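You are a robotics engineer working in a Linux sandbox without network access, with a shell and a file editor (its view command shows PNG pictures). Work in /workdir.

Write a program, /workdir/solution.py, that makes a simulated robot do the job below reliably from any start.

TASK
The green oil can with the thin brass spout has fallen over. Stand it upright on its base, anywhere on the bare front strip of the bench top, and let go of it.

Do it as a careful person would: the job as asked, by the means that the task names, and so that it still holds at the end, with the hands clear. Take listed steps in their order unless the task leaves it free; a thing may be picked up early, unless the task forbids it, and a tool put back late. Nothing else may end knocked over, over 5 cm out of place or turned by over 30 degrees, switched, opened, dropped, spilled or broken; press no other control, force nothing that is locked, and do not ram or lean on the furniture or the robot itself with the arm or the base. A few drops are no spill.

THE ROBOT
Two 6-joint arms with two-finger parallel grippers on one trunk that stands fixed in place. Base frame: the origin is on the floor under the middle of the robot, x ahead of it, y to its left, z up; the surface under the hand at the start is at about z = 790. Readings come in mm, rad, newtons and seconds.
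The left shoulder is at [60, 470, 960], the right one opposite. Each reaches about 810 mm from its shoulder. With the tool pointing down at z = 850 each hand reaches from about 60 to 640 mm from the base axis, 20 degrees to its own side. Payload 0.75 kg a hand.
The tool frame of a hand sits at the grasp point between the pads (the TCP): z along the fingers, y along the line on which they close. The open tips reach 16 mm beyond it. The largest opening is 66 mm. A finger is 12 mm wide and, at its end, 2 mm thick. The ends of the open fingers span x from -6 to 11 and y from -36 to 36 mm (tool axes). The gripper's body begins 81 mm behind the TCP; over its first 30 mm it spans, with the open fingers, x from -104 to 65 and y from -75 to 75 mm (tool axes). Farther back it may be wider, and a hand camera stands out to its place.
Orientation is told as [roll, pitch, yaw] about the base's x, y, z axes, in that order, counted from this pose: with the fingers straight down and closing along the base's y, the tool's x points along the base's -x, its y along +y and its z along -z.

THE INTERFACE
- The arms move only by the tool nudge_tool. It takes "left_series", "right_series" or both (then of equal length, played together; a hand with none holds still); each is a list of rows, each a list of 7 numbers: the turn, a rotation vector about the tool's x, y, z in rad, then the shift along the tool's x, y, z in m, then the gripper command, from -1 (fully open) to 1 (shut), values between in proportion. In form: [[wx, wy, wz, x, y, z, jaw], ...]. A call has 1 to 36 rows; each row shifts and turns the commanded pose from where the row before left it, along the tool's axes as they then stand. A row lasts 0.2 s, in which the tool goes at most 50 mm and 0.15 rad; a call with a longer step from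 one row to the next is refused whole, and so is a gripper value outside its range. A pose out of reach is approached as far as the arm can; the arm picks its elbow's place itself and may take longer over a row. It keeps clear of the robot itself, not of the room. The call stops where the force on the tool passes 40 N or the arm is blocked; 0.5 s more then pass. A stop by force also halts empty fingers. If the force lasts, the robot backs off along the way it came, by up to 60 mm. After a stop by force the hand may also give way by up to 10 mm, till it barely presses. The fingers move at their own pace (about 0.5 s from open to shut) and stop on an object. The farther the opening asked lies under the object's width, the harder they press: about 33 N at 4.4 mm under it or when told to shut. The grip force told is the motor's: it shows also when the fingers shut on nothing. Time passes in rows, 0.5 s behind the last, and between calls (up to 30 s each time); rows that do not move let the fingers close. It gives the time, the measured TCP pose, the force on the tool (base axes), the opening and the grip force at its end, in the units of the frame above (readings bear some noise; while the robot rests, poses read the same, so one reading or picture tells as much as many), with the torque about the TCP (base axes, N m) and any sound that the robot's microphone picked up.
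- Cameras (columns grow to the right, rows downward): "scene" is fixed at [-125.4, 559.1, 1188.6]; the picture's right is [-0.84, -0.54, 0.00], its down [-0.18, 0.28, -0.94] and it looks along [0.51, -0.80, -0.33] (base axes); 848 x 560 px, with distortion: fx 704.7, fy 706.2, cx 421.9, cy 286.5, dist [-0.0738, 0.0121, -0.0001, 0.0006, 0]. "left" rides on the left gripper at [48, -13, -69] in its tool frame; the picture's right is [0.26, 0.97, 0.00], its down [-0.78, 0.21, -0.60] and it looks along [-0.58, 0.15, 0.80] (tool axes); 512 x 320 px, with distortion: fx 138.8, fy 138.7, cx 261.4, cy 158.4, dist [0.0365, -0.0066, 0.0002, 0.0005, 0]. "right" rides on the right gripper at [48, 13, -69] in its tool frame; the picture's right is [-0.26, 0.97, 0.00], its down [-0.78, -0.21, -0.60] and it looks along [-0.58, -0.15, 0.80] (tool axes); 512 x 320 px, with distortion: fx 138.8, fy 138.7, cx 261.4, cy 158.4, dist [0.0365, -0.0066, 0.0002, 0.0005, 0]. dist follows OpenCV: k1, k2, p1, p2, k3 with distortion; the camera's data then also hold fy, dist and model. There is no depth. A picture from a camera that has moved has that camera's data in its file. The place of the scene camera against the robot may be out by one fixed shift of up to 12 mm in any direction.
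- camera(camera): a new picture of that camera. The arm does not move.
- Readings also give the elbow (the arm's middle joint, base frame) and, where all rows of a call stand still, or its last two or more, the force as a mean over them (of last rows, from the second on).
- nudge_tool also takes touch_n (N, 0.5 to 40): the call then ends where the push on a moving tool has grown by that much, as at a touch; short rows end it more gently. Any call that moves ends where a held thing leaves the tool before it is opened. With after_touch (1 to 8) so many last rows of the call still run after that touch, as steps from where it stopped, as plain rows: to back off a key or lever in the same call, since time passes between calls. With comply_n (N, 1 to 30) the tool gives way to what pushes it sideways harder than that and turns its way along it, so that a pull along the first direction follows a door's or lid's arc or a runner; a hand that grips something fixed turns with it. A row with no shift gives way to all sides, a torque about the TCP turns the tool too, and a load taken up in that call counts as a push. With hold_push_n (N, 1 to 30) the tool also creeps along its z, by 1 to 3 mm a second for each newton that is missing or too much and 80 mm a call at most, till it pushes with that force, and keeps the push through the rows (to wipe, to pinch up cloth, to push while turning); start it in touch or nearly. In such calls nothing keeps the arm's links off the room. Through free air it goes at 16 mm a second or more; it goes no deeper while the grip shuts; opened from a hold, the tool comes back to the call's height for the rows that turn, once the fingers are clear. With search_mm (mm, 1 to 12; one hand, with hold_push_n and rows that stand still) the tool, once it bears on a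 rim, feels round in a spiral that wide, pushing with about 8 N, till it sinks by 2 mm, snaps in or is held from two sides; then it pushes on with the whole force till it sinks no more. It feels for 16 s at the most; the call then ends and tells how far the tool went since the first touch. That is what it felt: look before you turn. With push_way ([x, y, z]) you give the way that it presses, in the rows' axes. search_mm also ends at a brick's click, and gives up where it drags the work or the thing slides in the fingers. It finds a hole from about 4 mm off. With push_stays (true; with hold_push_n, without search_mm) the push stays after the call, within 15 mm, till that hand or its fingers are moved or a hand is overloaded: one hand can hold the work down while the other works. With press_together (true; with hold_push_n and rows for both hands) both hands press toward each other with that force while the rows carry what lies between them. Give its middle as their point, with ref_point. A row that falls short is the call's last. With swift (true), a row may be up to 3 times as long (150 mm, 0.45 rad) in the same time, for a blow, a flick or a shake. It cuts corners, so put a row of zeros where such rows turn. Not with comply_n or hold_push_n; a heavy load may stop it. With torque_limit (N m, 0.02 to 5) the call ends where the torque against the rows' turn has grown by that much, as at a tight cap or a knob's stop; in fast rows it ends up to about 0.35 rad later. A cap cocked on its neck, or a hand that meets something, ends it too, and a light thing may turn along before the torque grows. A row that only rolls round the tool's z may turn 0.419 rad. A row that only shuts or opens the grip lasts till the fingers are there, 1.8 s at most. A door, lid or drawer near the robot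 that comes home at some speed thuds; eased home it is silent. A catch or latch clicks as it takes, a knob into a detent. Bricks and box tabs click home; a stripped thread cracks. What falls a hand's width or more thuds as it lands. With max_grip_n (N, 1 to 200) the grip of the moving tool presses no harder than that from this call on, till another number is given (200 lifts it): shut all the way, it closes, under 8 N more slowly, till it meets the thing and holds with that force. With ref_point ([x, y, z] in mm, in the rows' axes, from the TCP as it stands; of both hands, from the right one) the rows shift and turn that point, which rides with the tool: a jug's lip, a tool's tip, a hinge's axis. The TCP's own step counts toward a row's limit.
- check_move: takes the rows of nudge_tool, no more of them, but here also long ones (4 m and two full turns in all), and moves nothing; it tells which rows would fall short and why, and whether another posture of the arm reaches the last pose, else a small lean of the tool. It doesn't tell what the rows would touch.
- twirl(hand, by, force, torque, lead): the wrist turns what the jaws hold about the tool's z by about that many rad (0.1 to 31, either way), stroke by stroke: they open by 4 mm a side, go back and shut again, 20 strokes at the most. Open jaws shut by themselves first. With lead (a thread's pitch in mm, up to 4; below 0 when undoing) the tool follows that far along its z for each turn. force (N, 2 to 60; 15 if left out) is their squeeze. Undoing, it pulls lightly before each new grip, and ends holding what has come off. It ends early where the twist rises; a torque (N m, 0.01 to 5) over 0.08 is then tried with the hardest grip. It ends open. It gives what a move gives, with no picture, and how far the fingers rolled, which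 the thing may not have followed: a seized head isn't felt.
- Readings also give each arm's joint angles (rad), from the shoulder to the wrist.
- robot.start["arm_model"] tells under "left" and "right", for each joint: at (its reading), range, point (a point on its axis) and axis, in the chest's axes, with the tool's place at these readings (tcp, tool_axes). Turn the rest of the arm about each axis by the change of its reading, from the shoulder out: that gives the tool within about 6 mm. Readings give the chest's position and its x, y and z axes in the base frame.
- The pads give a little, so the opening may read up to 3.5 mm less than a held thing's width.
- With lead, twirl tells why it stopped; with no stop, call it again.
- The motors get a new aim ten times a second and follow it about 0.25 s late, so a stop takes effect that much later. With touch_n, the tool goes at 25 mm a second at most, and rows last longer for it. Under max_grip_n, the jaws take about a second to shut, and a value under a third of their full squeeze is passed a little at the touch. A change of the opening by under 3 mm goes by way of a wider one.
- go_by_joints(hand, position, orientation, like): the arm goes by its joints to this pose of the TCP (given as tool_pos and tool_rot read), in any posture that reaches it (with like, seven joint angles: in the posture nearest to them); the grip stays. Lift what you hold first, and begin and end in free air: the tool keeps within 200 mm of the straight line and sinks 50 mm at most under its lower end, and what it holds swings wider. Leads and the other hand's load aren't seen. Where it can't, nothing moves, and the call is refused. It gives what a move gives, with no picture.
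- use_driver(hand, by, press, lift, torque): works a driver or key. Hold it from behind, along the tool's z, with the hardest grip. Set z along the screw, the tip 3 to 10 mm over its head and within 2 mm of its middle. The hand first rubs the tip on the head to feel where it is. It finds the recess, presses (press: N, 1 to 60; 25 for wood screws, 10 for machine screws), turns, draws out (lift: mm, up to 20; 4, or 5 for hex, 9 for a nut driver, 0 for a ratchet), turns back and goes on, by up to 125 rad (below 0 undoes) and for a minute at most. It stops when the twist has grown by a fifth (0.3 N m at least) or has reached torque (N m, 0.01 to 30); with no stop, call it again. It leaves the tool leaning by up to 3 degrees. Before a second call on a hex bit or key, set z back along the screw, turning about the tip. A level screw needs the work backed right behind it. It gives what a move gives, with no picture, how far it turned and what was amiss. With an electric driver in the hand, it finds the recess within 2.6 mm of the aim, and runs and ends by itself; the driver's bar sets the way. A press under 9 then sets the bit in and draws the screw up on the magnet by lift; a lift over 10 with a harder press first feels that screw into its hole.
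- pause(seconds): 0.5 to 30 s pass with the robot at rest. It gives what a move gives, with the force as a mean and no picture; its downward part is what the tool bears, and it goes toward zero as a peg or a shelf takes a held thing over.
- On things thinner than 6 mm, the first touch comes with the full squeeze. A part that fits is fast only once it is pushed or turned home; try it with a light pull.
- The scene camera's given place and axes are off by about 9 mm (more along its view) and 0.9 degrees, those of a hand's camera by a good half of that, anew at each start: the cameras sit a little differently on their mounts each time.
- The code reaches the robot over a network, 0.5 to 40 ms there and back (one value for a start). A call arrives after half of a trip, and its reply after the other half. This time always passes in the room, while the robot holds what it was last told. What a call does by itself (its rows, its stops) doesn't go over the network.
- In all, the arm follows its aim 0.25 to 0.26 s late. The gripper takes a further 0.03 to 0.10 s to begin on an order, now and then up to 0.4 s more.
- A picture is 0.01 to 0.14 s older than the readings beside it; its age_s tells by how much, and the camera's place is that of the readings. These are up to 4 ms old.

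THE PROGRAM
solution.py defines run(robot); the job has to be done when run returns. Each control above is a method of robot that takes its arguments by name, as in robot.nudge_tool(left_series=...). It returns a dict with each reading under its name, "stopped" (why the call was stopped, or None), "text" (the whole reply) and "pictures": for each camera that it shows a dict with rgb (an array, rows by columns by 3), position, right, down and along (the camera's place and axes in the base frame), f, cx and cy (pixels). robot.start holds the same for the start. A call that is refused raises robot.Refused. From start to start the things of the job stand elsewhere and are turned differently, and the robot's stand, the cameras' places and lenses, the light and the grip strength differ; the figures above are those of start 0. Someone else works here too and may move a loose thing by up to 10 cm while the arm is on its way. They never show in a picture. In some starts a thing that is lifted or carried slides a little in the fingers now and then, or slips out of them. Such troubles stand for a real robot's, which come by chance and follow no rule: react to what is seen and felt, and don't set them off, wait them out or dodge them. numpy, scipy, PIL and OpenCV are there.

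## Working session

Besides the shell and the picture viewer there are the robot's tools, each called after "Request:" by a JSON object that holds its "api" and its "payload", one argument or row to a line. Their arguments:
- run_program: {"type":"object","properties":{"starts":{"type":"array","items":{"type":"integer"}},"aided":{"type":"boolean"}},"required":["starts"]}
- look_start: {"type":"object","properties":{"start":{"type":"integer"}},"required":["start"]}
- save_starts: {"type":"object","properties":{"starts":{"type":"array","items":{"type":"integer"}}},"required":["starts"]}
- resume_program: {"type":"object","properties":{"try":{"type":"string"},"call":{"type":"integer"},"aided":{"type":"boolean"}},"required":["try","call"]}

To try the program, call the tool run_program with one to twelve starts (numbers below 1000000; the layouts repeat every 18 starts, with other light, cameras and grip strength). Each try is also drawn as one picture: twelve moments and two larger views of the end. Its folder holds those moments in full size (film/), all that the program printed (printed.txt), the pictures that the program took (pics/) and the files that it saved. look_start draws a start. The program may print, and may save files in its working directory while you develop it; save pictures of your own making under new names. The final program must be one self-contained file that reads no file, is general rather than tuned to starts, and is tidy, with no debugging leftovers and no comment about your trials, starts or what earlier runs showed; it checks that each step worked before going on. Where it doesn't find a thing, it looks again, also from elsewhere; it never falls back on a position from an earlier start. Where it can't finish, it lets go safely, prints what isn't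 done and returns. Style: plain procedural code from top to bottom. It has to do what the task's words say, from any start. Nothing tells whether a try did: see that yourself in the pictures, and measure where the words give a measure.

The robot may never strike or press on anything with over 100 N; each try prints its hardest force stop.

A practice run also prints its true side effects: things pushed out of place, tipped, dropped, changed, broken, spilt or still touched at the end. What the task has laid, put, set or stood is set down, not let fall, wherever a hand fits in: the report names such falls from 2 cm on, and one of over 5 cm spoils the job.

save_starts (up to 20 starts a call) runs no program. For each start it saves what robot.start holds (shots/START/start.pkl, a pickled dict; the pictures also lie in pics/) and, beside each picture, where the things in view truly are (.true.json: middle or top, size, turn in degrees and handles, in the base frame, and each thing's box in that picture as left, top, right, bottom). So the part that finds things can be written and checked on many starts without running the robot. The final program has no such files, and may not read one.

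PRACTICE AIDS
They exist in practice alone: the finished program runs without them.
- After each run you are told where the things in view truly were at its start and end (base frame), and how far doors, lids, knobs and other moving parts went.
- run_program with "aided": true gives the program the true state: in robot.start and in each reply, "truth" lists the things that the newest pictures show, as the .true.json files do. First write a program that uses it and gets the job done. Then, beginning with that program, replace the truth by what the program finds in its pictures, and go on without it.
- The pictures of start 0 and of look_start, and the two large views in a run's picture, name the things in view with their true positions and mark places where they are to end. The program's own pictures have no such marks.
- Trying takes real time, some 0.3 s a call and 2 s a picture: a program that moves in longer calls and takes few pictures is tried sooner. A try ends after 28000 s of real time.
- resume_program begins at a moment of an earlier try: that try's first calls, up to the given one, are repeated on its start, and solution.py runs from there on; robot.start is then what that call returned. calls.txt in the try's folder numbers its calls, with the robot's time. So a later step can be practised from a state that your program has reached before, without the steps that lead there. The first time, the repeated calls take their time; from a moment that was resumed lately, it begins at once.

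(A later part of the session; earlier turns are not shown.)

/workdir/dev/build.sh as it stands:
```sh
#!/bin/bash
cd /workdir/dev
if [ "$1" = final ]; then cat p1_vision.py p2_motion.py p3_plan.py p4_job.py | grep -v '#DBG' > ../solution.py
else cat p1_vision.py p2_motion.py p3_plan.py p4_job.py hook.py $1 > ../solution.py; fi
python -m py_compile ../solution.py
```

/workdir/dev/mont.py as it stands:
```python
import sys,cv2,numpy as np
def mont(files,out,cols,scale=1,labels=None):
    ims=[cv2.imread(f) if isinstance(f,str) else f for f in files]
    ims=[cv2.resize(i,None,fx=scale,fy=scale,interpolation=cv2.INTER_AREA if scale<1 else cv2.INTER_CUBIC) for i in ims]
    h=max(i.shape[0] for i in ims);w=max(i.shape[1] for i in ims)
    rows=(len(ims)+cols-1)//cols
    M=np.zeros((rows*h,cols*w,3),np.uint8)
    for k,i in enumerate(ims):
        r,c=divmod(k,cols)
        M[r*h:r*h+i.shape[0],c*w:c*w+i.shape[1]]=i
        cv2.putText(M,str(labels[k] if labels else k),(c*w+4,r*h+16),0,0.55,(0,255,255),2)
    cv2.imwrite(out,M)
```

View /workdir/dev/ends.png

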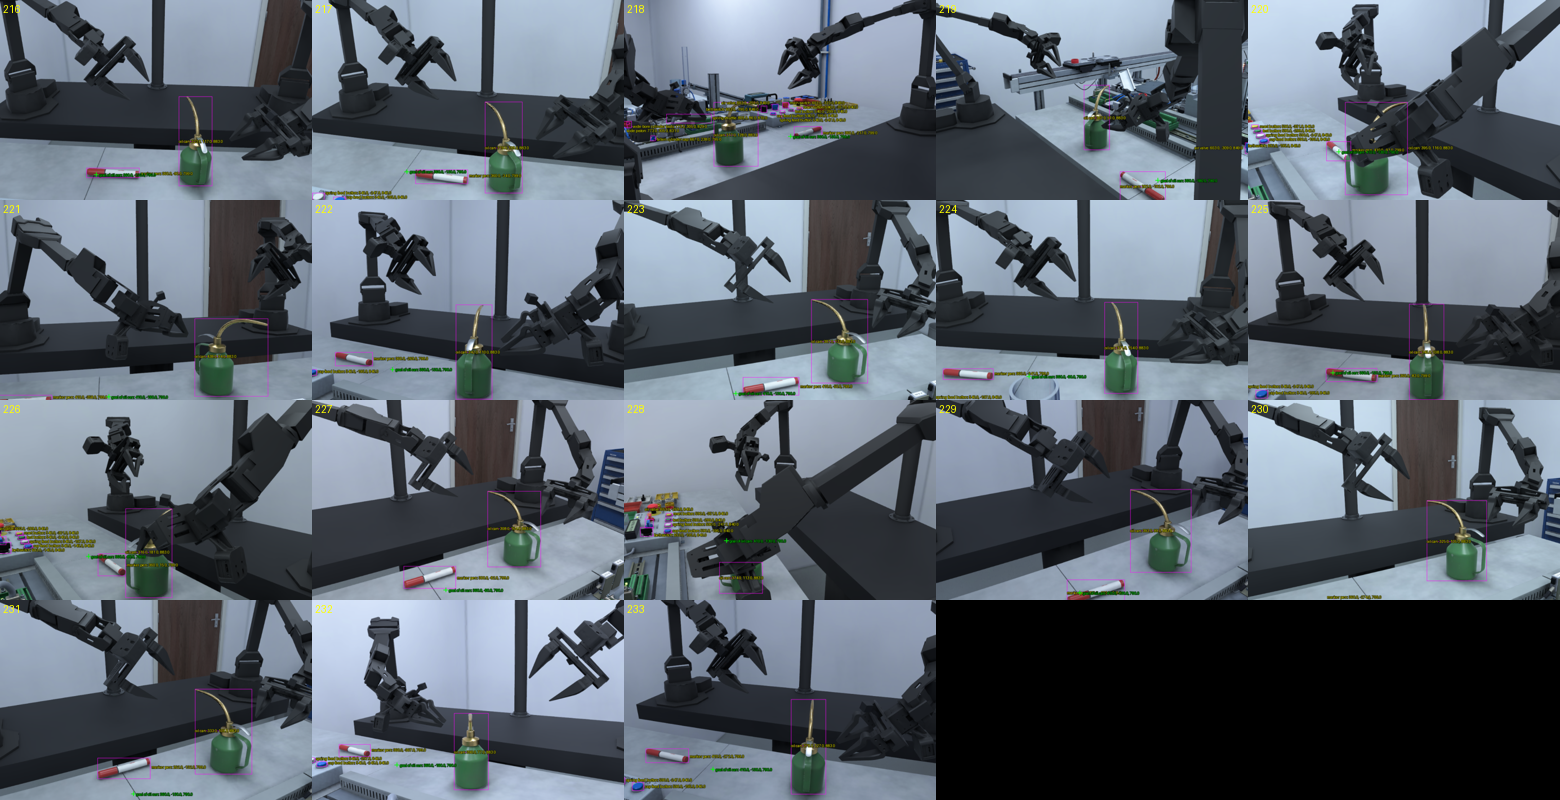

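Request:
{"api": "run_program", "payload": {
  "starts": [90001,123457,400003,777785,31416,271839,555550,999997,64000,8648,180004,360017]
}}

```text
start 90001: the program ran to its end; ended at 64 s after 39 calls; force stops 0; side effects: none; picture: runs/024_start90001/film.png
truly, at the start (base frame, mm): oil can middle [292.0, 140.0, 832.0], turned -82.0 degrees; assembly bench front strip top [360.0, -130.0, 790.0], turned -90.0 degrees; marker pen middle [360.0, -34.0, 799.0], turned -90.0 degrees; cap feed button middle [540.0, -195.0, 840.0], slid to -0.0 (shut 0.0, open 4.0); spring feed button middle [540.0, -247.0, 840.0], slid to -0.0 (shut 0.0, open 4.0); test button middle [540.0, -299.0, 840.0], slid to -0.0 (shut 0.0, open 4.0); belt switch middle [603.0, -195.0, 849.0], turned to 0.0 degrees (shut -50.0, open 50.0); air valve middle [603.0, -259.0, 849.0], turned to 90.0 degrees (shut 0.0, open 90.0); main switch middle [603.0, -323.0, 849.0], turned to 90.0 degrees (shut 0.0, open 90.0)
truly, at the end (base frame, mm): oil can middle [320.0, 120.0, 883.0], turned 13.0 degrees; assembly bench front strip top [360.0, -130.0, 790.0], turned -90.0 degrees; marker pen middle [360.0, -34.0, 799.0], turned -90.0 degrees; fallen cylinder cap middle [666.0, 238.0, 795.0], turned -70.0 degrees; cap feed button middle [540.0, -195.0, 840.0], slid to -0.0 (shut 0.0, open 4.0); spring feed button middle [540.0, -247.0, 840.0], slid to -0.0 (shut 0.0, open 4.0); test button middle [540.0, -299.0, 840.0], slid to -0.0 (shut 0.0, open 4.0); wide-bore cylinder body middle [772.0, 305.0, 829.0], turned -75.0 degrees; spring shuttle middle [805.0, 86.0, 810.0], slid to 0.0 (shut 0.0, open 69.0)
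truly, parts that move: cap feed button slides from 0 (shut) to 4 (open) mm: -0 at the start, -0 to -0 on the way, -0 at the end; spring feed button slides from 0 (shut) to 4 (open) mm: -0 at the start, -0 to -0 on the way, -0 at the end; test button slides from 0 (shut) to 4 (open) mm: -0 at the start, -0 to -0 on the way, -0 at the end; belt switch turns from -50 (shut) to 50 (open) degrees: 0 at the start, 0 to 0 on the way, 0 at the end; air valve turns from 0 (shut) to 90 (open) degrees: 90 at the start, 90 to 90 on the way, 90 at the end; main switch turns from 0 (shut) to 90 (open) degrees: 90 at the start, 90 to 90 on the way, 90 at the end; spring shuttle slides from 0 (shut) to 69 (open) mm: 0 at the start, 0 to 0 on the way, 0 at the end
The oil can stands on the front strip.

start 123457: the program ran to its end; ended at 56 s after 38 calls; force stops 0; side effects: none; picture: runs/024_start123457/film.png
truly, at the start (base frame, mm): oil can middle [347.0, 136.0, 832.0], turned -95.0 degrees; assembly bench front strip top [410.0, -130.0, 790.0], turned -90.0 degrees; marker pen middle [429.0, -106.0, 799.0], turned -95.0 degrees; cap feed button middle [590.0, -195.0, 840.0], slid to -0.0 (shut 0.0, open 4.0); spring feed button middle [590.0, -247.0, 840.0], slid to -0.0 (shut 0.0, open 4.0); test button middle [590.0, -299.0, 840.0], slid to -0.0 (shut 0.0, open 4.0); reset button middle [590.0, -351.0, 840.0], slid to -0.0 (shut 0.0, open 4.0); belt switch middle [653.0, -195.0, 849.0], turned to 0.0 degrees (shut -50.0, open 50.0); air valve middle [653.0, -259.0, 849.0], turned to 90.0 degrees (shut 0.0, open 90.0); main switch middle [653.0, -323.0, 849.0], turned to 90.0 degrees (shut 0.0, open 90.0); emergency stop middle [648.0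, -403.0, 862.0], slid to 0.0 (shut 0.0, open 8.0); wide-bore cylinder body middle [597.0, -502.0, 806.0], turned -90.0 degrees
truly, at the end (base frame, mm): oil can middle [392.0, 96.0, 883.0], turned 29.0 degrees; assembly bench front strip top [410.0, -130.0, 790.0], turned -90.0 degrees; marker pen middle [429.0, -106.0, 799.0], turned -95.0 degrees; fallen cylinder cap middle [717.0, 238.0, 795.0], turned -70.0 degrees; cap feed button middle [590.0, -195.0, 840.0], slid to -0.0 (shut 0.0, open 4.0); spring feed button middle [590.0, -247.0, 840.0], slid to -0.0 (shut 0.0, open 4.0); test button middle [590.0, -299.0, 840.0], slid to -0.0 (shut 0.0, open 4.0); wide-bore cylinder body middle [823.0, 305.0, 829.0], turned -75.0 degrees; main switch middle [653.0, -323.0, 849.0], turned to 90.0 degrees (shut 0.0, open 90.0); spring shuttle middle [855.0, 86.0, 810.0], slid to 0.0 (shut 0.0, open 69.0)
truly, parts that move: cap feed button slides from 0 (shut) to 4 (open) mm: -0 at the start, -0 to -0 on the way, -0 at the end; spring feed button slides from 0 (shut) to 4 (open) mm: -0 at the start, -0 to -0 on the way, -0 at the end; test button slides from 0 (shut) to 4 (open) mm: -0 at the start, -0 to -0 on the way, -0 at the end; reset button slides from 0 (shut) to 4 (open) mm: -0 at the start, -0 to -0 on the way, -0 at the end; belt switch turns from -50 (shut) to 50 (open) degrees: 0 at the start, 0 to 0 on the way, 0 at the end; air valve turns from 0 (shut) to 90 (open) degrees: 90 at the start, 90 to 90 on the way, 90 at the end; main switch turns from 0 (shut) to 90 (open) degrees: 90 at the start, 90 to 90 on the way, 90 at the end; emergency stop slides from 0 (shut) to 8 (open) mm: 0 at the start, 0 to 0 on the way, 0 at the end
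The oil can stands on the front strip.

start 400003: the program ran to its end; ended at 89 s after 47 calls; force stops 0; side effects: none; picture: runs/024_start400003/film.png
truly, at the start (base frame, mm): oil can middle [339.0, 176.0, 799.0], turned -86.0 degrees; assembly bench front strip top [410.0, -130.0, 790.0], turned -90.0 degrees; marker pen middle [410.0, -50.0, 799.0], turned -89.0 degrees; cap feed button middle [590.0, -195.0, 840.0], slid to -0.0 (shut 0.0, open 4.0); spring feed button middle [590.0, -247.0, 840.0], slid to -0.0 (shut 0.0, open 4.0); test button middle [590.0, -299.0, 840.0], slid to -0.0 (shut 0.0, open 4.0); belt switch middle [653.0, -195.0, 849.0], turned to 0.0 degrees (shut -50.0, open 50.0); reset button middle [590.0, -351.0, 840.0], slid to -0.0 (shut 0.0, open 4.0); air valve middle [653.0, -259.0, 849.0], turned to 90.0 degrees (shut 0.0, open 90.0); main switch middle [653.0, -323.0, 849.0], turned to 90.0 degrees (shut 0.0, open 90.0)
truly, at the end (base frame, mm): oil can middle [366.0, 101.0, 883.0], turned 6.0 degrees; assembly bench front strip top [410.0, -130.0, 790.0], turned -90.0 degrees; marker pen middle [410.0, -50.0, 799.0], turned -89.0 degrees; fallen cylinder cap middle [716.0, 238.0, 795.0], turned -70.0 degrees; cap feed button middle [590.0, -195.0, 840.0], slid to -0.0 (shut 0.0, open 4.0); spring feed button middle [590.0, -247.0, 840.0], slid to -0.0 (shut 0.0, open 4.0); belt switch middle [653.0, -195.0, 849.0], turned to 0.0 degrees (shut -50.0, open 50.0); wide-bore cylinder body middle [822.0, 305.0, 829.0], turned -75.0 degrees; test button middle [590.0, -299.0, 840.0], slid to -0.0 (shut 0.0, open 4.0); spring shuttle middle [855.0, 86.0, 810.0], slid to 0.0 (shut 0.0, open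 69.0)
truly, parts that move: cap feed button slides from 0 (shut) to 4 (open) mm: -0 at the start, -0 to -0 on the way, -0 at the end; spring feed button slides from 0 (shut) to 4 (open) mm: -0 at the start, -0 to -0 on the way, -0 at the end; test button slides from 0 (shut) to 4 (open) mm: -0 at the start, -0 to -0 on the way, -0 at the end; belt switch turns from -50 (shut) to 50 (open) degrees: 0 at the start, 0 to 0 on the way, 0 at the end; reset button slides from 0 (shut) to 4 (open) mm: -0 at the start, -0 to -0 on the way, -0 at the end; air valve turns from 0 (shut) to 90 (open) degrees: 90 at the start, 90 to 90 on the way, 90 at the end; main switch turns from 0 (shut) to 90 (open) degrees: 90 at the start, 90 to 90 on the way, 90 at the end; spring shuttle slides from 0 (shut) to 69 (open) mm: 0 at the start, 0 to 0 on the way, 0 at the end
The oil can stands on the front strip.

start 777785: the program ran to its end; ended at 70 s after 47 calls; force stops 2, the hardest at 40 N; side effects: none; picture: runs/024_start777785/film.png
truly, at the start (base frame, mm): oil can middle [342.0, 90.0, 832.0], turned -82.0 degrees; assembly bench front strip top [410.0, -180.0, 790.0], turned -90.0 degrees; marker pen middle [410.0, -358.0, 799.0], turned -90.0 degrees; cap feed button middle [590.0, -245.0, 840.0], slid to -0.0 (shut 0.0, open 4.0); spring feed button middle [590.0, -297.0, 840.0], slid to -0.0 (shut 0.0, open 4.0); test button middle [590.0, -349.0, 840.0], slid to -0.0 (shut 0.0, open 4.0); belt switch middle [653.0, -245.0, 849.0], turned to 0.0 degrees (shut -50.0, open 50.0); air valve middle [653.0, -309.0, 849.0], turned to 90.0 degrees (shut 0.0, open 90.0); reset button middle [590.0, -401.0, 840.0], slid to -0.0 (shut 0.0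, open 4.0)
truly, at the end (base frame, mm): oil can middle [437.0, 90.0, 883.0], turned -152.0 degrees; assembly bench front strip top [410.0, -180.0, 790.0], turned -90.0 degrees; cap feed button middle [590.0, -245.0, 840.0], slid to -0.0 (shut 0.0, open 4.0); spring feed button middle [590.0, -297.0, 840.0], slid to -0.0 (shut 0.0, open 4.0); belt switch middle [653.0, -245.0, 849.0], turned to 0.0 degrees (shut -50.0, open 50.0); marker pen middle [410.0, -358.0, 799.0], turned -90.0 degrees; test button middle [590.0, -349.0, 840.0], slid to -0.0 (shut 0.0, open 4.0); air valve middle [653.0, -309.0, 849.0], turned to 90.0 degrees (shut 0.0, open 90.0); fallen cylinder cap middle [716.0, 188.0, 795.0], turned -70.0 degrees
truly, parts that move: cap feed button slides from 0 (shut) to 4 (open) mm: -0 at the start, -0 to -0 on the way, -0 at the end; spring feed button slides from 0 (shut) to 4 (open) mm: -0 at the start, -0 to -0 on the way, -0 at the end; test button slides from 0 (shut) to 4 (open) mm: -0 at the start, -0 to -0 on the way, -0 at the end; belt switch turns from -50 (shut) to 50 (open) degrees: 0 at the start, 0 to 0 on the way, 0 at the end; air valve turns from 0 (shut) to 90 (open) degrees: 90 at the start, 90 to 90 on the way, 90 at the end; reset button slides from 0 (shut) to 4 (open) mm: -0 at the start, -0 to -0 on the way, -0 at the end; main switch turns from 0 (shut) to 90 (open) degrees: 90 at the start, 90 to 90 on the way, 90 at the end; emergency stop slides from 0 (shut) to 8 (open) mm: 0 at the start, 0 to 0 on the way, 0 at the end
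The oil can stands on the front strip.

start 31416: the program ran to its end; ended at 57 s after 35 calls; force stops 0; side effects: none; picture: runs/024_start31416/film.png
truly, at the start (base frame, mm): oil can middle [292.0, 140.0, 832.0], turned -82.0 degrees; assembly bench front strip top [360.0, -130.0, 790.0], turned -90.0 degrees; marker pen middle [360.0, -269.0, 799.0], turned -90.0 degrees; cap feed button middle [540.0, -195.0, 840.0], slid to -0.0 (shut 0.0, open 4.0); spring feed button middle [540.0, -247.0, 840.0], slid to -0.0 (shut 0.0, open 4.0); test button middle [540.0, -299.0, 840.0], slid to -0.0 (shut 0.0, open 4.0); belt switch middle [603.0, -195.0, 849.0], turned to 0.0 degrees (shut -50.0, open 50.0); reset button middle [540.0, -351.0, 840.0], slid to -0.0 (shut 0.0, open 4.0); air valve middle [603.0, -259.0, 849.0], turned to 90.0 degrees (shut 0.0, open 90.0); main switch middle [603.0, -323.0, 849.0], turned to 90.0 degrees (shut 0.0, open 90.0); fallen cylinder cap middle [667.0, 238.0, 795.0], turned -70.0 degrees; emergency stop middle [598.0, -403.0, 862.0], slid to 0.0 (shut 0.0, open 8.0)
truly, at the end (base frame, mm): oil can middle [340.0, 123.0, 883.0], turned -8.0 degrees; assembly bench front strip top [360.0, -130.0, 790.0], turned -90.0 degrees; fallen cylinder cap middle [667.0, 238.0, 795.0], turned -70.0 degrees; marker pen middle [360.0, -269.0, 799.0], turned -90.0 degrees; cap feed button middle [540.0, -195.0, 840.0], slid to -0.0 (shut 0.0, open 4.0); spring feed button middle [540.0, -247.0, 840.0], slid to -0.0 (shut 0.0, open 4.0); belt switch middle [603.0, -195.0, 849.0], turned to 0.0 degrees (shut -50.0, open 50.0); wide-bore cylinder body middle [773.0, 305.0, 829.0], turned -75.0 degrees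; test button middle [540.0, -299.0, 840.0], slid to -0.0 (shut 0.0, open 4.0); spring shuttle middle [805.0, 86.0, 810.0], slid to 0.0 (shut 0.0, open 69.0); air valve middle [603.0, -259.0, 849.0], turned to 90.0 degrees (shut 0.0, open 90.0); reset button middle [540.0, -351.0, 840.0], slid to -0.0 (shut 0.0, open 4.0); main switch middle [603.0, -323.0, 849.0], turned to 90.0 degrees (shut 0.0, open 90.0)
truly, parts that move: cap feed button slides from 0 (shut) to 4 (open) mm: -0 at the start, -0 to -0 on the way, -0 at the end; spring feed button slides from 0 (shut) to 4 (open) mm: -0 at the start, -0 to -0 on the way, -0 at the end; test button slides from 0 (shut) to 4 (open) mm: -0 at the start, -0 to -0 on the way, -0 at the end; belt switch turns from -50 (shut) to 50 (open) degrees: 0 at the start, 0 to 0 on the way, 0 at the end; reset button slides from 0 (shut) to 4 (open) mm: -0 at the start, -0 to -0 on the way, -0 at the end; air valve turns from 0 (shut) to 90 (open) degrees: 90 at the start, 90 to 90 on the way, 90 at the end; main switch turns from 0 (shut) to 90 (open) degrees: 90 at the start, 90 to 90 on the way, 90 at the end; emergency stop slides from 0 (shut) to 8 (open) mm: 0 at the start, 0 to 0 on the way, 0 at the end
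The oil can stands on the front strip.

start 271839: the program ran to its end; ended at 62 s after 42 calls; force stops 0; side effects: none; picture: runs/024_start271839/film.png
truly, at the start (base frame, mm): oil can middle [292.0, 90.0, 832.0], turned -82.0 degrees; assembly bench front strip top [360.0, -180.0, 790.0], turned -90.0 degrees; marker pen middle [282.0, -182.0, 799.0], turned -90.0 degrees; cap feed button middle [540.0, -245.0, 840.0], slid to -0.0 (shut 0.0, open 4.0); spring feed button middle [540.0, -297.0, 840.0], slid to -0.0 (shut 0.0, open 4.0); test button middle [540.0, -349.0, 840.0], slid to -0.0 (shut 0.0, open 4.0); belt switch middle [603.0, -245.0, 849.0], turned to 0.0 degrees (shut -50.0, open 50.0); air valve middle [603.0, -309.0, 849.0], turned to 90.0 degrees (shut 0.0, open 90.0); reset button middle [540.0, -401.0, 840.0], slid to -0.0 (shut 0.0, open 4.0); main switch middle [603.0, -373.0, 849.0], turned to 90.0 degrees (shut 0.0, open 90.0); emergency stop middle [598.0, -453.0, 862.0], slid to 0.0 (shut 0.0, open 8.0); fallen cylinder cap middle [667.0, 188.0, 795.0], turned -70.0 degrees; tester guard lid middle [724.0, -370.0, 849.0], turned to -0.0 degrees (shut 0.0, open 100.0)
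truly, at the end (base frame, mm): oil can middle [371.0, 77.0, 883.0], turned -160.0 degrees; assembly bench front strip top [360.0, -180.0, 790.0], turned -90.0 degrees; marker pen middle [282.0, -182.0, 799.0], turned -90.0 degrees; belt switch middle [603.0, -245.0, 849.0], turned to 0.0 degrees (shut -50.0, open 50.0); air valve middle [603.0, -309.0, 849.0], turned to 90.0 degrees (shut 0.0, open 90.0); fallen cylinder cap middle [667.0, 188.0, 795.0], turned -70.0 degrees
truly, parts that move: cap feed button slides from 0 (shut) to 4 (open) mm: -0 at the start, -0 to -0 on the way, -0 at the end; spring feed button slides from 0 (shut) to 4 (open) mm: -0 at the start, -0 to -0 on the way, -0 at the end; test button slides from 0 (shut) to 4 (open) mm: -0 at the start, -0 to -0 on the way, -0 at the end; belt switch turns from -50 (shut) to 50 (open) degrees: 0 at the start, 0 to 0 on the way, 0 at the end; air valve turns from 0 (shut) to 90 (open) degrees: 90 at the start, 90 to 90 on the way, 90 at the end; reset button slides from 0 (shut) to 4 (open) mm: -0 at the start, -0 to -0 on the way, -0 at the end; main switch turns from 0 (shut) to 90 (open) degrees: 90 at the start, 90 to 90 on the way, 90 at the end; emergency stop slides from 0 (shut) to 8 (open) mm: 0 at the start, 0 to 0 on the way, 0 at the end
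The oil can stands on the front strip.

start 555550: the program ran to its end; ended at 63 s after 39 calls; force stops 0; side effects: none; picture: runs/024_start555550/film.png
truly, at the start (base frame, mm): oil can middle [292.0, 90.0, 832.0], turned -82.0 degrees; assembly bench front strip top [360.0, -180.0, 790.0], turned -90.0 degrees; cap feed button middle [540.0, -245.0, 840.0], slid to -0.0 (shut 0.0, open 4.0); marker pen middle [360.0, -367.0, 799.0], turned -90.0 degrees; spring feed button middle [540.0, -297.0, 840.0], slid to -0.0 (shut 0.0, open 4.0); test button middle [540.0, -349.0, 840.0], slid to -0.0 (shut 0.0, open 4.0); belt switch middle [603.0, -245.0, 849.0], turned to 0.0 degrees (shut -50.0, open 50.0); reset button middle [540.0, -401.0, 840.0], slid to -0.0 (shut 0.0, open 4.0); air valve middle [603.0, -309.0, 849.0], turned to 90.0 degrees (shut 0.0, open 90.0); main switch middle [603.0, -373.0, 849.0], turned to 90.0 degrees (shut 0.0, open 90.0); tester guard lid middle [724.0, -370.0, 849.0], turned to -0.0 degrees (shut 0.0, open 100.0); wide-bore cylinder body middle [547.0, -552.0, 806.0], turned -90.0 degrees
truly, at the end (base frame, mm): oil can middle [397.0, 76.0, 883.0], turned -153.0 degrees; assembly bench front strip top [360.0, -180.0, 790.0], turned -90.0 degrees; cap feed button middle [540.0, -245.0, 840.0], slid to -0.0 (shut 0.0, open 4.0); spring feed button middle [540.0, -297.0, 840.0], slid to -0.0 (shut 0.0, open 4.0); belt switch middle [603.0, -245.0, 849.0], turned to 0.0 degrees (shut -50.0, open 50.0); marker pen middle [360.0, -367.0, 799.0], turned -90.0 degrees; test button middle [540.0, -349.0, 840.0], slid to -0.0 (shut 0.0, open 4.0); air valve middle [603.0, -309.0, 849.0], turned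 to 90.0 degrees (shut 0.0, open 90.0); fallen cylinder cap middle [667.0, 188.0, 795.0], turned -70.0 degrees; reset button middle [540.0, -401.0, 840.0], slid to -0.0 (shut 0.0, open 4.0)
truly, parts that move: cap feed button slides from 0 (shut) to 4 (open) mm: -0 at the start, -0 to -0 on the way, -0 at the end; spring feed button slides from 0 (shut) to 4 (open) mm: -0 at the start, -0 to -0 on the way, -0 at the end; test button slides from 0 (shut) to 4 (open) mm: -0 at the start, -0 to -0 on the way, -0 at the end; belt switch turns from -50 (shut) to 50 (open) degrees: 0 at the start, 0 to 0 on the way, 0 at the end; reset button slides from 0 (shut) to 4 (open) mm: -0 at the start, -0 to -0 on the way, -0 at the end; air valve turns from 0 (shut) to 90 (open) degrees: 90 at the start, 90 to 90 on the way, 90 at the end; main switch turns from 0 (shut) to 90 (open) degrees: 90 at the start, 90 to 90 on the way, 90 at the end; tester guard lid turns from 0 (shut) to 100 (open) degrees: -0 at the start, -0 to -0 on the way, -0 at the end
The oil can stands on the front strip.

start 999997: the program ran to its end; ended at 85 s after 52 calls; force stops 0; side effects: none; picture: runs/024_start999997/film.png
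truly, at the start (base frame, mm): oil can middle [339.0, 176.0, 799.0], turned -86.0 degrees; assembly bench front strip top [410.0, -130.0, 790.0], turned -90.0 degrees; marker pen middle [410.0, -50.0, 799.0], turned -89.0 degrees; cap feed button middle [590.0, -195.0, 840.0], slid to -0.0 (shut 0.0, open 4.0); spring feed button middle [590.0, -247.0, 840.0], slid to -0.0 (shut 0.0, open 4.0); test button middle [590.0, -299.0, 840.0], slid to -0.0 (shut 0.0, open 4.0); belt switch middle [653.0, -195.0, 849.0], turned to 0.0 degrees (shut -50.0, open 50.0); reset button middle [590.0, -351.0, 840.0], slid to -0.0 (shut 0.0, open 4.0); air valve middle [653.0, -259.0, 849.0], turned to 90.0 degrees (shut 0.0, open 90.0); main switch middle [653.0, -323.0, 849.0], turned to 90.0 degrees (shut 0.0, open 90.0); fallen cylinder cap middle [716.0, 238.0, 795.0], turned -70.0 degrees
truly, at the end (base frame, mm): oil can middle [382.0, 145.0, 883.0], turned 15.0 degrees; assembly bench front strip top [410.0, -130.0, 790.0], turned -90.0 degrees; marker pen middle [410.0, -50.0, 799.0], turned -89.0 degrees; fallen cylinder cap middle [716.0, 238.0, 795.0], turned -70.0 degrees; cap feed button middle [590.0, -195.0, 840.0], slid to -0.0 (shut 0.0, open 4.0); wide-bore cylinder body middle [822.0, 305.0, 829.0], turned -75.0 degrees; air valve middle [653.0, -259.0, 849.0], turned to 90.0 degrees (shut 0.0, open 90.0); spring shuttle middle [855.0, 86.0, 810.0], slid to 0.0 (shut 0.0, open 69.0)
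truly, parts that move: cap feed button slides from 0 (shut) to 4 (open) mm: -0 at the start, -0 to -0 on the way, -0 at the end; spring feed button slides from 0 (shut) to 4 (open) mm: -0 at the start, -0 to -0 on the way, -0 at the end; test button slides from 0 (shut) to 4 (open) mm: -0 at the start, -0 to -0 on the way, -0 at the end; belt switch turns from -50 (shut) to 50 (open) degrees: 0 at the start, 0 to 0 on the way, 0 at the end; reset button slides from 0 (shut) to 4 (open) mm: -0 at the start, -0 to -0 on the way, -0 at the end; air valve turns from 0 (shut) to 90 (open) degrees: 90 at the start, 90 to 90 on the way, 90 at the end; main switch turns from 0 (shut) to 90 (open) degrees: 90 at the start, 90 to 90 on the way, 90 at the end; emergency stop slides from 0 (shut) to 8 (open) mm: 0 at the start, 0 to 0 on the way, 0 at the end
The oil can stands on the front strip.

start 64000: the program ran to its end; ended at 52 s after 33 calls; force stops 0; side effects: none; picture: runs/024_start64000/film.png
truly, at the start (base frame, mm): oil can middle [292.0, 190.0, 832.0], turned -82.0 degrees; assembly bench front strip top [360.0, -80.0, 790.0], turned -90.0 degrees; marker pen middle [360.0, 15.0, 799.0], turned -90.0 degrees; cap feed button middle [540.0, -145.0, 840.0], slid to -0.0 (shut 0.0, open 4.0); spring feed button middle [540.0, -197.0, 840.0], slid to -0.0 (shut 0.0, open 4.0); test button middle [540.0, -249.0, 840.0], slid to -0.0 (shut 0.0, open 4.0); belt switch middle [603.0, -145.0, 849.0], turned to 0.0 degrees (shut -50.0, open 50.0); air valve middle [603.0, -209.0, 849.0], turned to 90.0 degrees (shut 0.0, open 90.0); reset button middle [540.0, -301.0, 840.0], slid to -0.0 (shut 0.0, open 4.0); main switch middle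 [603.0, -273.0, 849.0], turned to 90.0 degrees (shut 0.0, open 90.0)
truly, at the end (base frame, mm): oil can middle [315.0, 172.0, 883.0], turned 9.0 degrees; assembly bench front strip top [360.0, -80.0, 790.0], turned -90.0 degrees; marker pen middle [360.0, 15.0, 799.0], turned -90.0 degrees; fallen cylinder cap middle [667.0, 288.0, 795.0], turned -70.0 degrees; cap feed button middle [540.0, -145.0, 840.0], slid to -0.0 (shut 0.0, open 4.0); spring feed button middle [540.0, -197.0, 840.0], slid to -0.0 (shut 0.0, open 4.0); belt switch middle [603.0, -145.0, 849.0], turned to 0.0 degrees (shut -50.0, open 50.0); test button middle [540.0, -249.0, 840.0], slid to -0.0 (shut 0.0, open 4.0); wide-bore cylinder body middle [773.0, 355.0, 829.0], turned -75.0 degrees; air valve middle [603.0, -209.0, 849.0], turned to 90.0 degrees (shut 0.0, open 90.0); reset button middle [540.0, -301.0, 840.0], slid to -0.0 (shut 0.0, open 4.0)
truly, parts that move: cap feed button slides from 0 (shut) to 4 (open) mm: -0 at the start, -0 to -0 on the way, -0 at the end; spring feed button slides from 0 (shut) to 4 (open) mm: -0 at the start, -0 to -0 on the way, -0 at the end; test button slides from 0 (shut) to 4 (open) mm: -0 at the start, -0 to -0 on the way, -0 at the end; belt switch turns from -50 (shut) to 50 (open) degrees: 0 at the start, 0 to 0 on the way, 0 at the end; air valve turns from 0 (shut) to 90 (open) degrees: 90 at the start, 90 to 90 on the way, 90 at the end; reset button slides from 0 (shut) to 4 (open) mm: -0 at the start, -0 to -0 on the way, -0 at the end; main switch turns from 0 (shut) to 90 (open) degrees: 90 at the start, 90 to 90 on the way, 90 at the end; emergency stop slides from 0 (shut) to 8 (open) mm: 0 at the start, 0 to 0 on the way, 0 at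 the end
The oil can stands on the front strip.

start 8648: the program ran to its end; ended at 62 s after 42 calls; force stops 0; side effects: none; picture: runs/024_start8648/film.png
truly, at the start (base frame, mm): oil can middle [292.0, 190.0, 832.0], turned -82.0 degrees; assembly bench front strip top [360.0, -80.0, 790.0], turned -90.0 degrees; marker pen middle [360.0, -241.0, 799.0], turned -90.0 degrees; cap feed button middle [540.0, -145.0, 840.0], slid to -0.0 (shut 0.0, open 4.0); spring feed button middle [540.0, -197.0, 840.0], slid to -0.0 (shut 0.0, open 4.0); test button middle [540.0, -249.0, 840.0], slid to -0.0 (shut 0.0, open 4.0); belt switch middle [603.0, -145.0, 849.0], turned to 0.0 degrees (shut -50.0, open 50.0); air valve middle [603.0, -209.0, 849.0], turned to 90.0 degrees (shut 0.0, open 90.0); reset button middle [540.0, -301.0, 840.0], slid to -0.0 (shut 0.0, open 4.0); main switch middle [603.0, -273.0, 849.0], turned to 90.0 degrees (shut 0.0, open 90.0)
truly, at the end (base frame, mm): oil can middle [317.0, 165.0, 883.0], turned 23.0 degrees; assembly bench front strip top [360.0, -80.0, 790.0], turned -90.0 degrees; fallen cylinder cap middle [667.0, 288.0, 795.0], turned -70.0 degrees; cap feed button middle [540.0, -145.0, 840.0], slid to -0.0 (shut 0.0, open 4.0); marker pen middle [360.0, -241.0, 799.0], turned -90.0 degrees; spring feed button middle [540.0, -197.0, 840.0], slid to -0.0 (shut 0.0, open 4.0); belt switch middle [603.0, -145.0, 849.0], turned to 0.0 degrees (shut -50.0, open 50.0); air valve middle [603.0, -209.0, 849.0], turned to 90.0 degrees (shut 0.0, open 90.0); wide-bore cylinder body middle [773.0, 355.0, 829.0], turned -75.0 degrees
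truly, parts that move: cap feed button slides from 0 (shut) to 4 (open) mm: -0 at the start, -0 to -0 on the way, -0 at the end; spring feed button slides from 0 (shut) to 4 (open) mm: -0 at the start, -0 to -0 on the way, -0 at the end; test button slides from 0 (shut) to 4 (open) mm: -0 at the start, -0 to -0 on the way, -0 at the end; belt switch turns from -50 (shut) to 50 (open) degrees: 0 at the start, 0 to 0 on the way, 0 at the end; air valve turns from 0 (shut) to 90 (open) degrees: 90 at the start, 90 to 90 on the way, 90 at the end; reset button slides from 0 (shut) to 4 (open) mm: -0 at the start, -0 to -0 on the way, -0 at the end; main switch turns from 0 (shut) to 90 (open) degrees: 90 at the start, 90 to 90 on the way, 90 at the end; emergency stop slides from 0 (shut) to 8 (open) mm: 0 at the start, 0 to 0 on the way, 0 at the end
The oil can stands on the front strip.

start 180004: the program ran to its end; ended at 57 s after 33 calls; force stops 0; side effects: none; picture: runs/024_start180004/film.png
truly, at the start (base frame, mm): oil can middle [342.0, 140.0, 832.0], turned -82.0 degrees; assembly bench front strip top [410.0, -130.0, 790.0], turned -90.0 degrees; marker pen middle [410.0, -91.0, 799.0], turned -90.0 degrees; cap feed button middle [590.0, -195.0, 840.0], slid to -0.0 (shut 0.0, open 4.0); spring feed button middle [590.0, -247.0, 840.0], slid to -0.0 (shut 0.0, open 4.0); test button middle [590.0, -299.0, 840.0], slid to -0.0 (shut 0.0, open 4.0); belt switch middle [653.0, -195.0, 849.0], turned to 0.0 degrees (shut -50.0, open 50.0); air valve middle [653.0, -259.0, 849.0], turned to 90.0 degrees (shut 0.0, open 90.0); reset button middle [590.0, -351.0, 840.0], slid to -0.0 (shut 0.0, open 4.0); main switch middle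 [653.0, -323.0, 849.0], turned to 90.0 degrees (shut 0.0, open 90.0); emergency stop middle [648.0, -403.0, 862.0], slid to 0.0 (shut 0.0, open 8.0)
truly, at the end (base frame, mm): oil can middle [398.0, 116.0, 883.0], turned 7.0 degrees; assembly bench front strip top [410.0, -130.0, 790.0], turned -90.0 degrees; marker pen middle [410.0, -91.0, 799.0], turned -90.0 degrees; fallen cylinder cap middle [717.0, 238.0, 795.0], turned -70.0 degrees; cap feed button middle [590.0, -195.0, 840.0], slid to -0.0 (shut 0.0, open 4.0); spring feed button middle [590.0, -247.0, 840.0], slid to -0.0 (shut 0.0, open 4.0); wide-bore cylinder body middle [823.0, 305.0, 829.0], turned -75.0 degrees; test button middle [590.0, -299.0, 840.0], slid to -0.0 (shut 0.0, open 4.0); spring shuttle middle [855.0, 86.0, 810.0], slid to 0.0 (shut 0.0, open 69.0); reset button middle [590.0, -351.0, 840.0], slid to -0.0 (shut 0.0, open 4.0); main switch middle [653.0, -323.0, 849.0], turned to 90.0 degrees (shut 0.0, open 90.0)
truly, parts that move: cap feed button slides from 0 (shut) to 4 (open) mm: -0 at the start, -0 to -0 on the way, -0 at the end; spring feed button slides from 0 (shut) to 4 (open) mm: -0 at the start, -0 to -0 on the way, -0 at the end; test button slides from 0 (shut) to 4 (open) mm: -0 at the start, -0 to -0 on the way, -0 at the end; belt switch turns from -50 (shut) to 50 (open) degrees: 0 at the start, 0 to 0 on the way, 0 at the end; air valve turns from 0 (shut) to 90 (open) degrees: 90 at the start, 90 to 90 on the way, 90 at the end; reset button slides from 0 (shut) to 4 (open) mm: -0 at the start, -0 to -0 on the way, -0 at the end; main switch turns from 0 (shut) to 90 (open) degrees: 90 at the start, 90 to 90 on the way, 90 at the end; emergency stop slides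 from 0 (shut) to 8 (open) mm: 0 at the start, 0 to 0 on the way, 0 at the end
The oil can stands on the front strip.

start 360017: the program ran to its end; ended at 386 s after 285 calls; force stops 0; side effects: none; picture: runs/024_start360017/film.png
truly, at the start (base frame, mm): oil can middle [342.0, 140.0, 832.0], turned -82.0 degrees; assembly bench front strip top [410.0, -130.0, 790.0], turned -90.0 degrees; marker pen middle [410.0, -272.0, 799.0], turned -90.0 degrees; cap feed button middle [590.0, -195.0, 840.0], slid to -0.0 (shut 0.0, open 4.0); spring feed button middle [590.0, -247.0, 840.0], slid to -0.0 (shut 0.0, open 4.0); test button middle [590.0, -299.0, 840.0], slid to -0.0 (shut 0.0, open 4.0); belt switch middle [653.0, -195.0, 849.0], turned to 0.0 degrees (shut -50.0, open 50.0); air valve middle [653.0, -259.0, 849.0], turned to 90.0 degrees (shut 0.0, open 90.0); reset button middle [590.0, -351.0, 840.0], slid to -0.0 (shut 0.0, open 4.0); main switch middle [653.0, -323.0, 849.0], turned to 90.0 degrees (shut 0.0, open 90.0)
truly, at the end (base frame, mm): oil can middle [399.0, 119.0, 840.0], turned 76.0 degrees; assembly bench front strip top [410.0, -130.0, 790.0], turned -90.0 degrees; marker pen middle [410.0, -272.0, 799.0], turned -90.0 degrees; fallen cylinder cap middle [717.0, 238.0, 795.0], turned -70.0 degrees; test button middle [590.0, -299.0, 840.0], slid to -0.0 (shut 0.0, open 4.0); spring feed button middle [590.0, -247.0, 840.0], slid to -0.0 (shut 0.0, open 4.0); reset button middle [590.0, -351.0, 840.0], slid to -0.0 (shut 0.0, open 4.0); cap feed button middle [590.0, -195.0, 840.0], slid to -0.0 (shut 0.0, open 4.0); air valve middle [653.0, -259.0, 849.0], turned to 90.0 degrees (shut 0.0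, open 90.0); main switch middle [653.0, -323.0, 849.0], turned to 90.0 degrees (shut 0.0, open 90.0); emergency stop middle [648.0, -403.0, 862.0], slid to 0.0 (shut 0.0, open 8.0); belt switch middle [653.0, -195.0, 849.0], turned to 0.0 degrees (shut -50.0, open 50.0)
truly, parts that move: cap feed button slides from 0 (shut) to 4 (open) mm: -0 at the start, -0 to -0 on the way, -0 at the end; spring feed button slides from 0 (shut) to 4 (open) mm: -0 at the start, -0 to -0 on the way, -0 at the end; test button slides from 0 (shut) to 4 (open) mm: -0 at the start, -0 to -0 on the way, -0 at the end; belt switch turns from -50 (shut) to 50 (open) degrees: 0 at the start, 0 to 0 on the way, 0 at the end; air valve turns from 0 (shut) to 90 (open) degrees: 90 at the start, 90 to 90 on the way, 90 at the end; reset button slides from 0 (shut) to 4 (open) mm: -0 at the start, -0 to -0 on the way, -0 at the end; main switch turns from 0 (shut) to 90 (open) degrees: 90 at the start, 90 to 90 on the way, 90 at the end; emergency stop slides from 0 (shut) to 8 (open) mm: 0 at the start, 0 to 0 on the way, 0 at the end
Not done: the oil can was not seen standing on the front strip.
```

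View /workdir/runs/024_start360017/film.png

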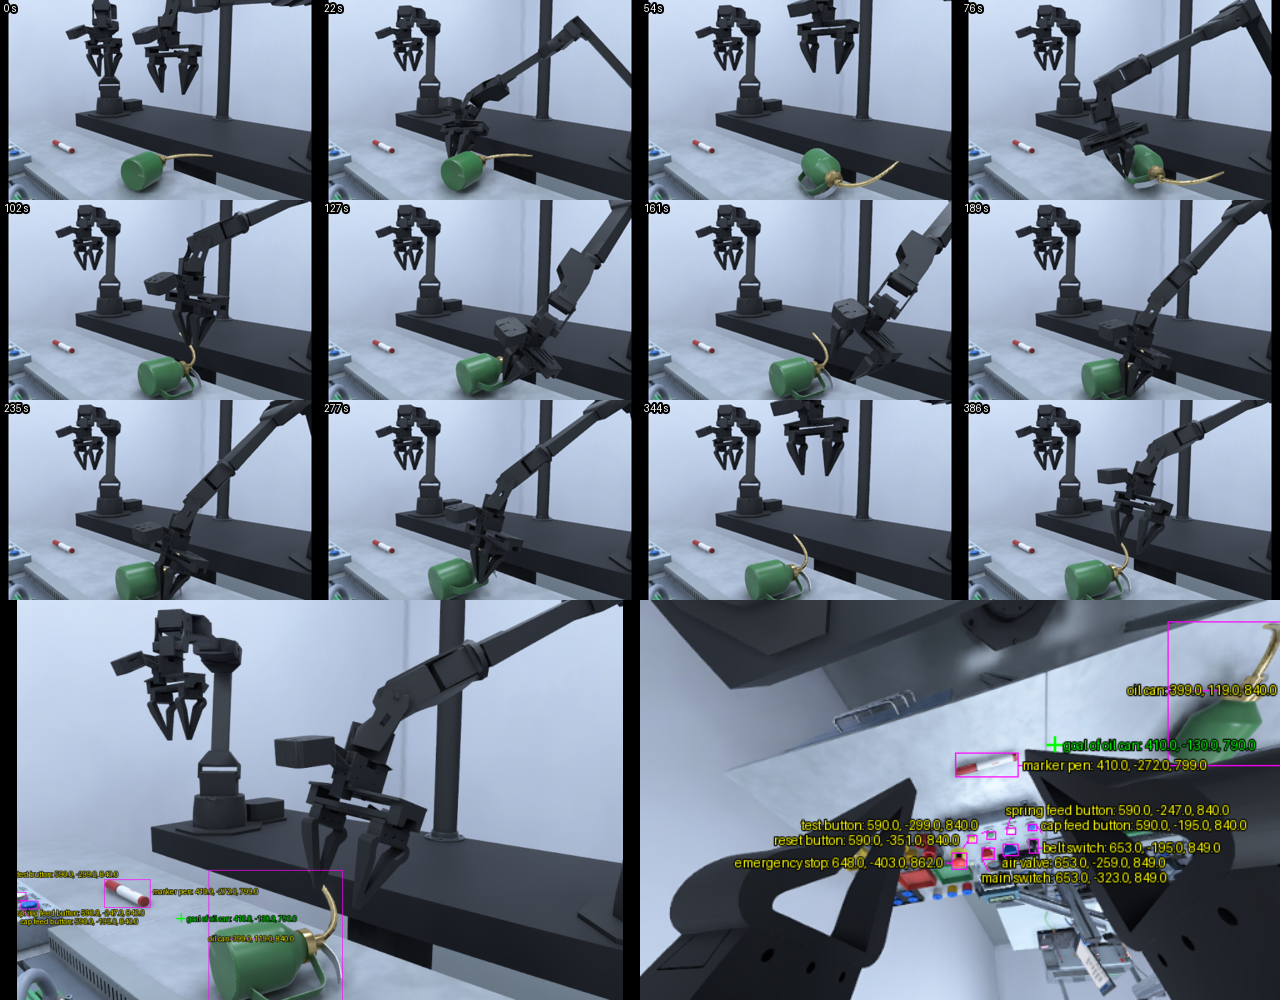

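```bash
cd /workdir/dev; cp ../solution.py final_v1.py; ./build.sh; echo built
```

```text
built
```

Request:
{"api": "run_program", "payload": {
  "starts": [360017],
  "aided": true
}}

```text
start 360017: the program ran to its end; ended at 59 s after 37 calls; force stops 0; side effects: none; picture: runs/025_start360017/film.png
truly, at the start (base frame, mm): oil can middle [342.0, 140.0, 832.0], turned -82.0 degrees; assembly bench front strip top [410.0, -130.0, 790.0], turned -90.0 degrees; marker pen middle [410.0, -272.0, 799.0], turned -90.0 degrees; cap feed button middle [590.0, -195.0, 840.0], slid to -0.0 (shut 0.0, open 4.0); spring feed button middle [590.0, -247.0, 840.0], slid to -0.0 (shut 0.0, open 4.0); test button middle [590.0, -299.0, 840.0], slid to -0.0 (shut 0.0, open 4.0); belt switch middle [653.0, -195.0, 849.0], turned to 0.0 degrees (shut -50.0, open 50.0); air valve middle [653.0, -259.0, 849.0], turned to 90.0 degrees (shut 0.0, open 90.0); reset button middle [590.0, -351.0, 840.0], slid to -0.0 (shut 0.0, open 4.0); main switch middle [653.0, -323.0, 849.0], turned to 90.0 degrees (shut 0.0, open 90.0)
truly, at the end (base frame, mm): oil can middle [380.0, 135.0, 883.0], turned 4.0 degrees; assembly bench front strip top [410.0, -130.0, 790.0], turned -90.0 degrees; fallen cylinder cap middle [717.0, 238.0, 795.0], turned -70.0 degrees; marker pen middle [410.0, -272.0, 799.0], turned -90.0 degrees; cap feed button middle [590.0, -195.0, 840.0], slid to -0.0 (shut 0.0, open 4.0); spring feed button middle [590.0, -247.0, 840.0], slid to -0.0 (shut 0.0, open 4.0); wide-bore cylinder body middle [823.0, 305.0, 829.0], turned -75.0 degrees; test button middle [590.0, -299.0, 840.0], slid to -0.0 (shut 0.0, open 4.0); spring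 shuttle middle [855.0, 86.0, 810.0], slid to 0.0 (shut 0.0, open 69.0)
truly, parts that move: cap feed button slides from 0 (shut) to 4 (open) mm: -0 at the start, -0 to -0 on the way, -0 at the end; spring feed button slides from 0 (shut) to 4 (open) mm: -0 at the start, -0 to -0 on the way, -0 at the end; test button slides from 0 (shut) to 4 (open) mm: -0 at the start, -0 to -0 on the way, -0 at the end; belt switch turns from -50 (shut) to 50 (open) degrees: 0 at the start, 0 to 0 on the way, 0 at the end; air valve turns from 0 (shut) to 90 (open) degrees: 90 at the start, 90 to 90 on the way, 90 at the end; reset button slides from 0 (shut) to 4 (open) mm: -0 at the start, -0 to -0 on the way, -0 at the end; main switch turns from 0 (shut) to 90 (open) degrees: 90 at the start, 90 to 90 on the way, 90 at the end; emergency stop slides from 0 (shut) to 8 (open) mm: 0 at the start, 0 to 0 on the way, 0 at the end
The oil can stands on the front strip.
```

```bash
cd /workdir/dev; cat exp_resume.py; awk '{printf "%s:%s%s ",$1,$2,($4=="camera"?"c":"")}' ../runs/024_start360017/calls.txt | cut -c1-1300; ls ../runs/024_start360017/pics | grep png | head -30 | tr '\n' ' '; cat pics.py
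```

```text
_run=run
def run(robot):
    d=_pk.load(open('/workdir/shots/START/start.pkl','rb'))
    r=dict(robot.start);r['pictures']={}
    for h in ('left','right'): r['pictures'][h]=robot.camera(camera=h)['pictures'][h]
    for k in d: r.setdefault(k,d[k])
    class R:
        start=r;Refused=robot.Refused
        def __getattr__(s,k): return getattr(robot,k)
    _run(R())
1:4.8 2:6.4 3:6.4c 4:16.8 5:16.8c 6:18.6 7:18.6c 8:20.1 9:20.1c 10:22.0 11:22.0c 12:23.8 13:25.1 14:27.4 15:28.9 16:36.5 17:38.3 18:42.6 19:44.8 20:44.8c 21:44.9c 22:53.9 23:53.9c 24:63.7 25:63.7c 26:64.9 27:65.9 28:65.9c 29:67.3 30:68.3 31:68.3c 32:69.9 33:69.9c 34:71.8 35:73.1 36:75.9 37:77.0 38:82.8 39:84.1 40:84.8 41:85.5 42:86.3 43:87.0 44:87.7 45:88.4 46:89.2 47:89.9 48:90.6 49:91.3 50:92.0 51:92.8 52:93.5 53:94.2 54:94.9 55:95.8 56:97.2 57:101.7 58:103.7 59:106.4 60:106.4c 61:113.8 62:113.8c 63:115.2 64:115.2c 65:116.7 66:117.6 67:117.6c 68:119.2 69:120.3 70:120.4c 71:122.2 72:123.5 73:125.9 74:127.0 75:129.3 76:130.5 77:131.2 78:131.9 79:132.6 80:133.3 81:134.1 82:134.8 83:135.5 84:136.2 85:136.9 86:137.7 87:138.4 88:139.1 89:139.8 90:140.5 91:141.2 92:142.0 93:142.9 94:144.2 95:148.8 96:150.5 97:153.7 98:153.7c 99:160.6 100:160.6c 101:161.8 102:162.8 103:162.8c 104:164.2 105:164.2c 106:165.8 107:166.8 108:166.8c 109:168.6 110:169.9 111:172.1 112:173.3 113:175.6 114:176.7 115:177.4 116:178.2 117:178.9 118:179.6 119:180.3 120:181.0 121:181.8 122:182.5 123:183.2 124:183.9 125:184.7 126:185.4 127:186.1 128:186.8 129:187.5 130:188.2 131:189.2 132:190.5 133:195.0 134:197.4 135:200.5 136:200.6c 137:207.3 138:207.3c 139:208.6 140:208.6c 141:210.1 142:211.2 143:211.2c 144:213.1 1
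000_left.png 000_right.png 000_scene.png 004_left.png 007_left.png 009_left.png 011_left.png 014_left.png 026_right.png 027_left.png 030_left.png 033_left.png 036_left.png 039_left.png 042_left.png 074_left.png 077_left.png 079_left.png 082_left.png 086_left.png 118_left.png 121_left.png 124_left.png 126_left.png 129_left.png 161_left.png 163_left.png 165_left.png 169_left.png 172_left.png import sys,glob,os
from mont import *
d=sorted(glob.glob('/workdir/runs/*'))[-1] if len(sys.argv)<2 or sys.argv[1]=='-' else glob.glob(f'/workdir/runs/{sys.argv[1]}*')[0]
pat=sys.argv[2] if len(sys.argv)>2 else 'left'
f=sorted(glob.glob(d+f'/pics/*{pat}.png'))
if len(sys.argv)>3: f=eval('f['+sys.argv[3]+']')
mont(f,'/workdir/dev/m.png',4 if len(f)>6 else 3,(0.75 if len(f)>6 else 1) if pat!='scene' else 0.5,[os.path.basename(x)[:3] for x in f])
```

Request:
{"api": "save_starts", "payload": {
  "starts": [360017]
}}

```text
shots/360017: start.pkl, pics/000_scene.true.json, pics/000_right.true.json, pics/000_left.true.json
```

```bash
cd /workdir/dev; sed 's/START/360017/' exp_resume.py > /tmp/res.py; cat >> /tmp/res.py <<'E'
_lg=let_go
_n=[0]
def let_go(arm):
    _lg(arm); _n[0]+=1
    if _n[0]>=3: raise SystemExit
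E
sed -i 's/raise SystemExit/raise StopIteration/' /tmp/res.py; cat >> /tmp/res.py <<'E'
_run2=run
def run(robot):
    try: _run2(robot)
    except StopIteration: pass
E
./build.sh /tmp/res.py
```

```text
(no output)
```

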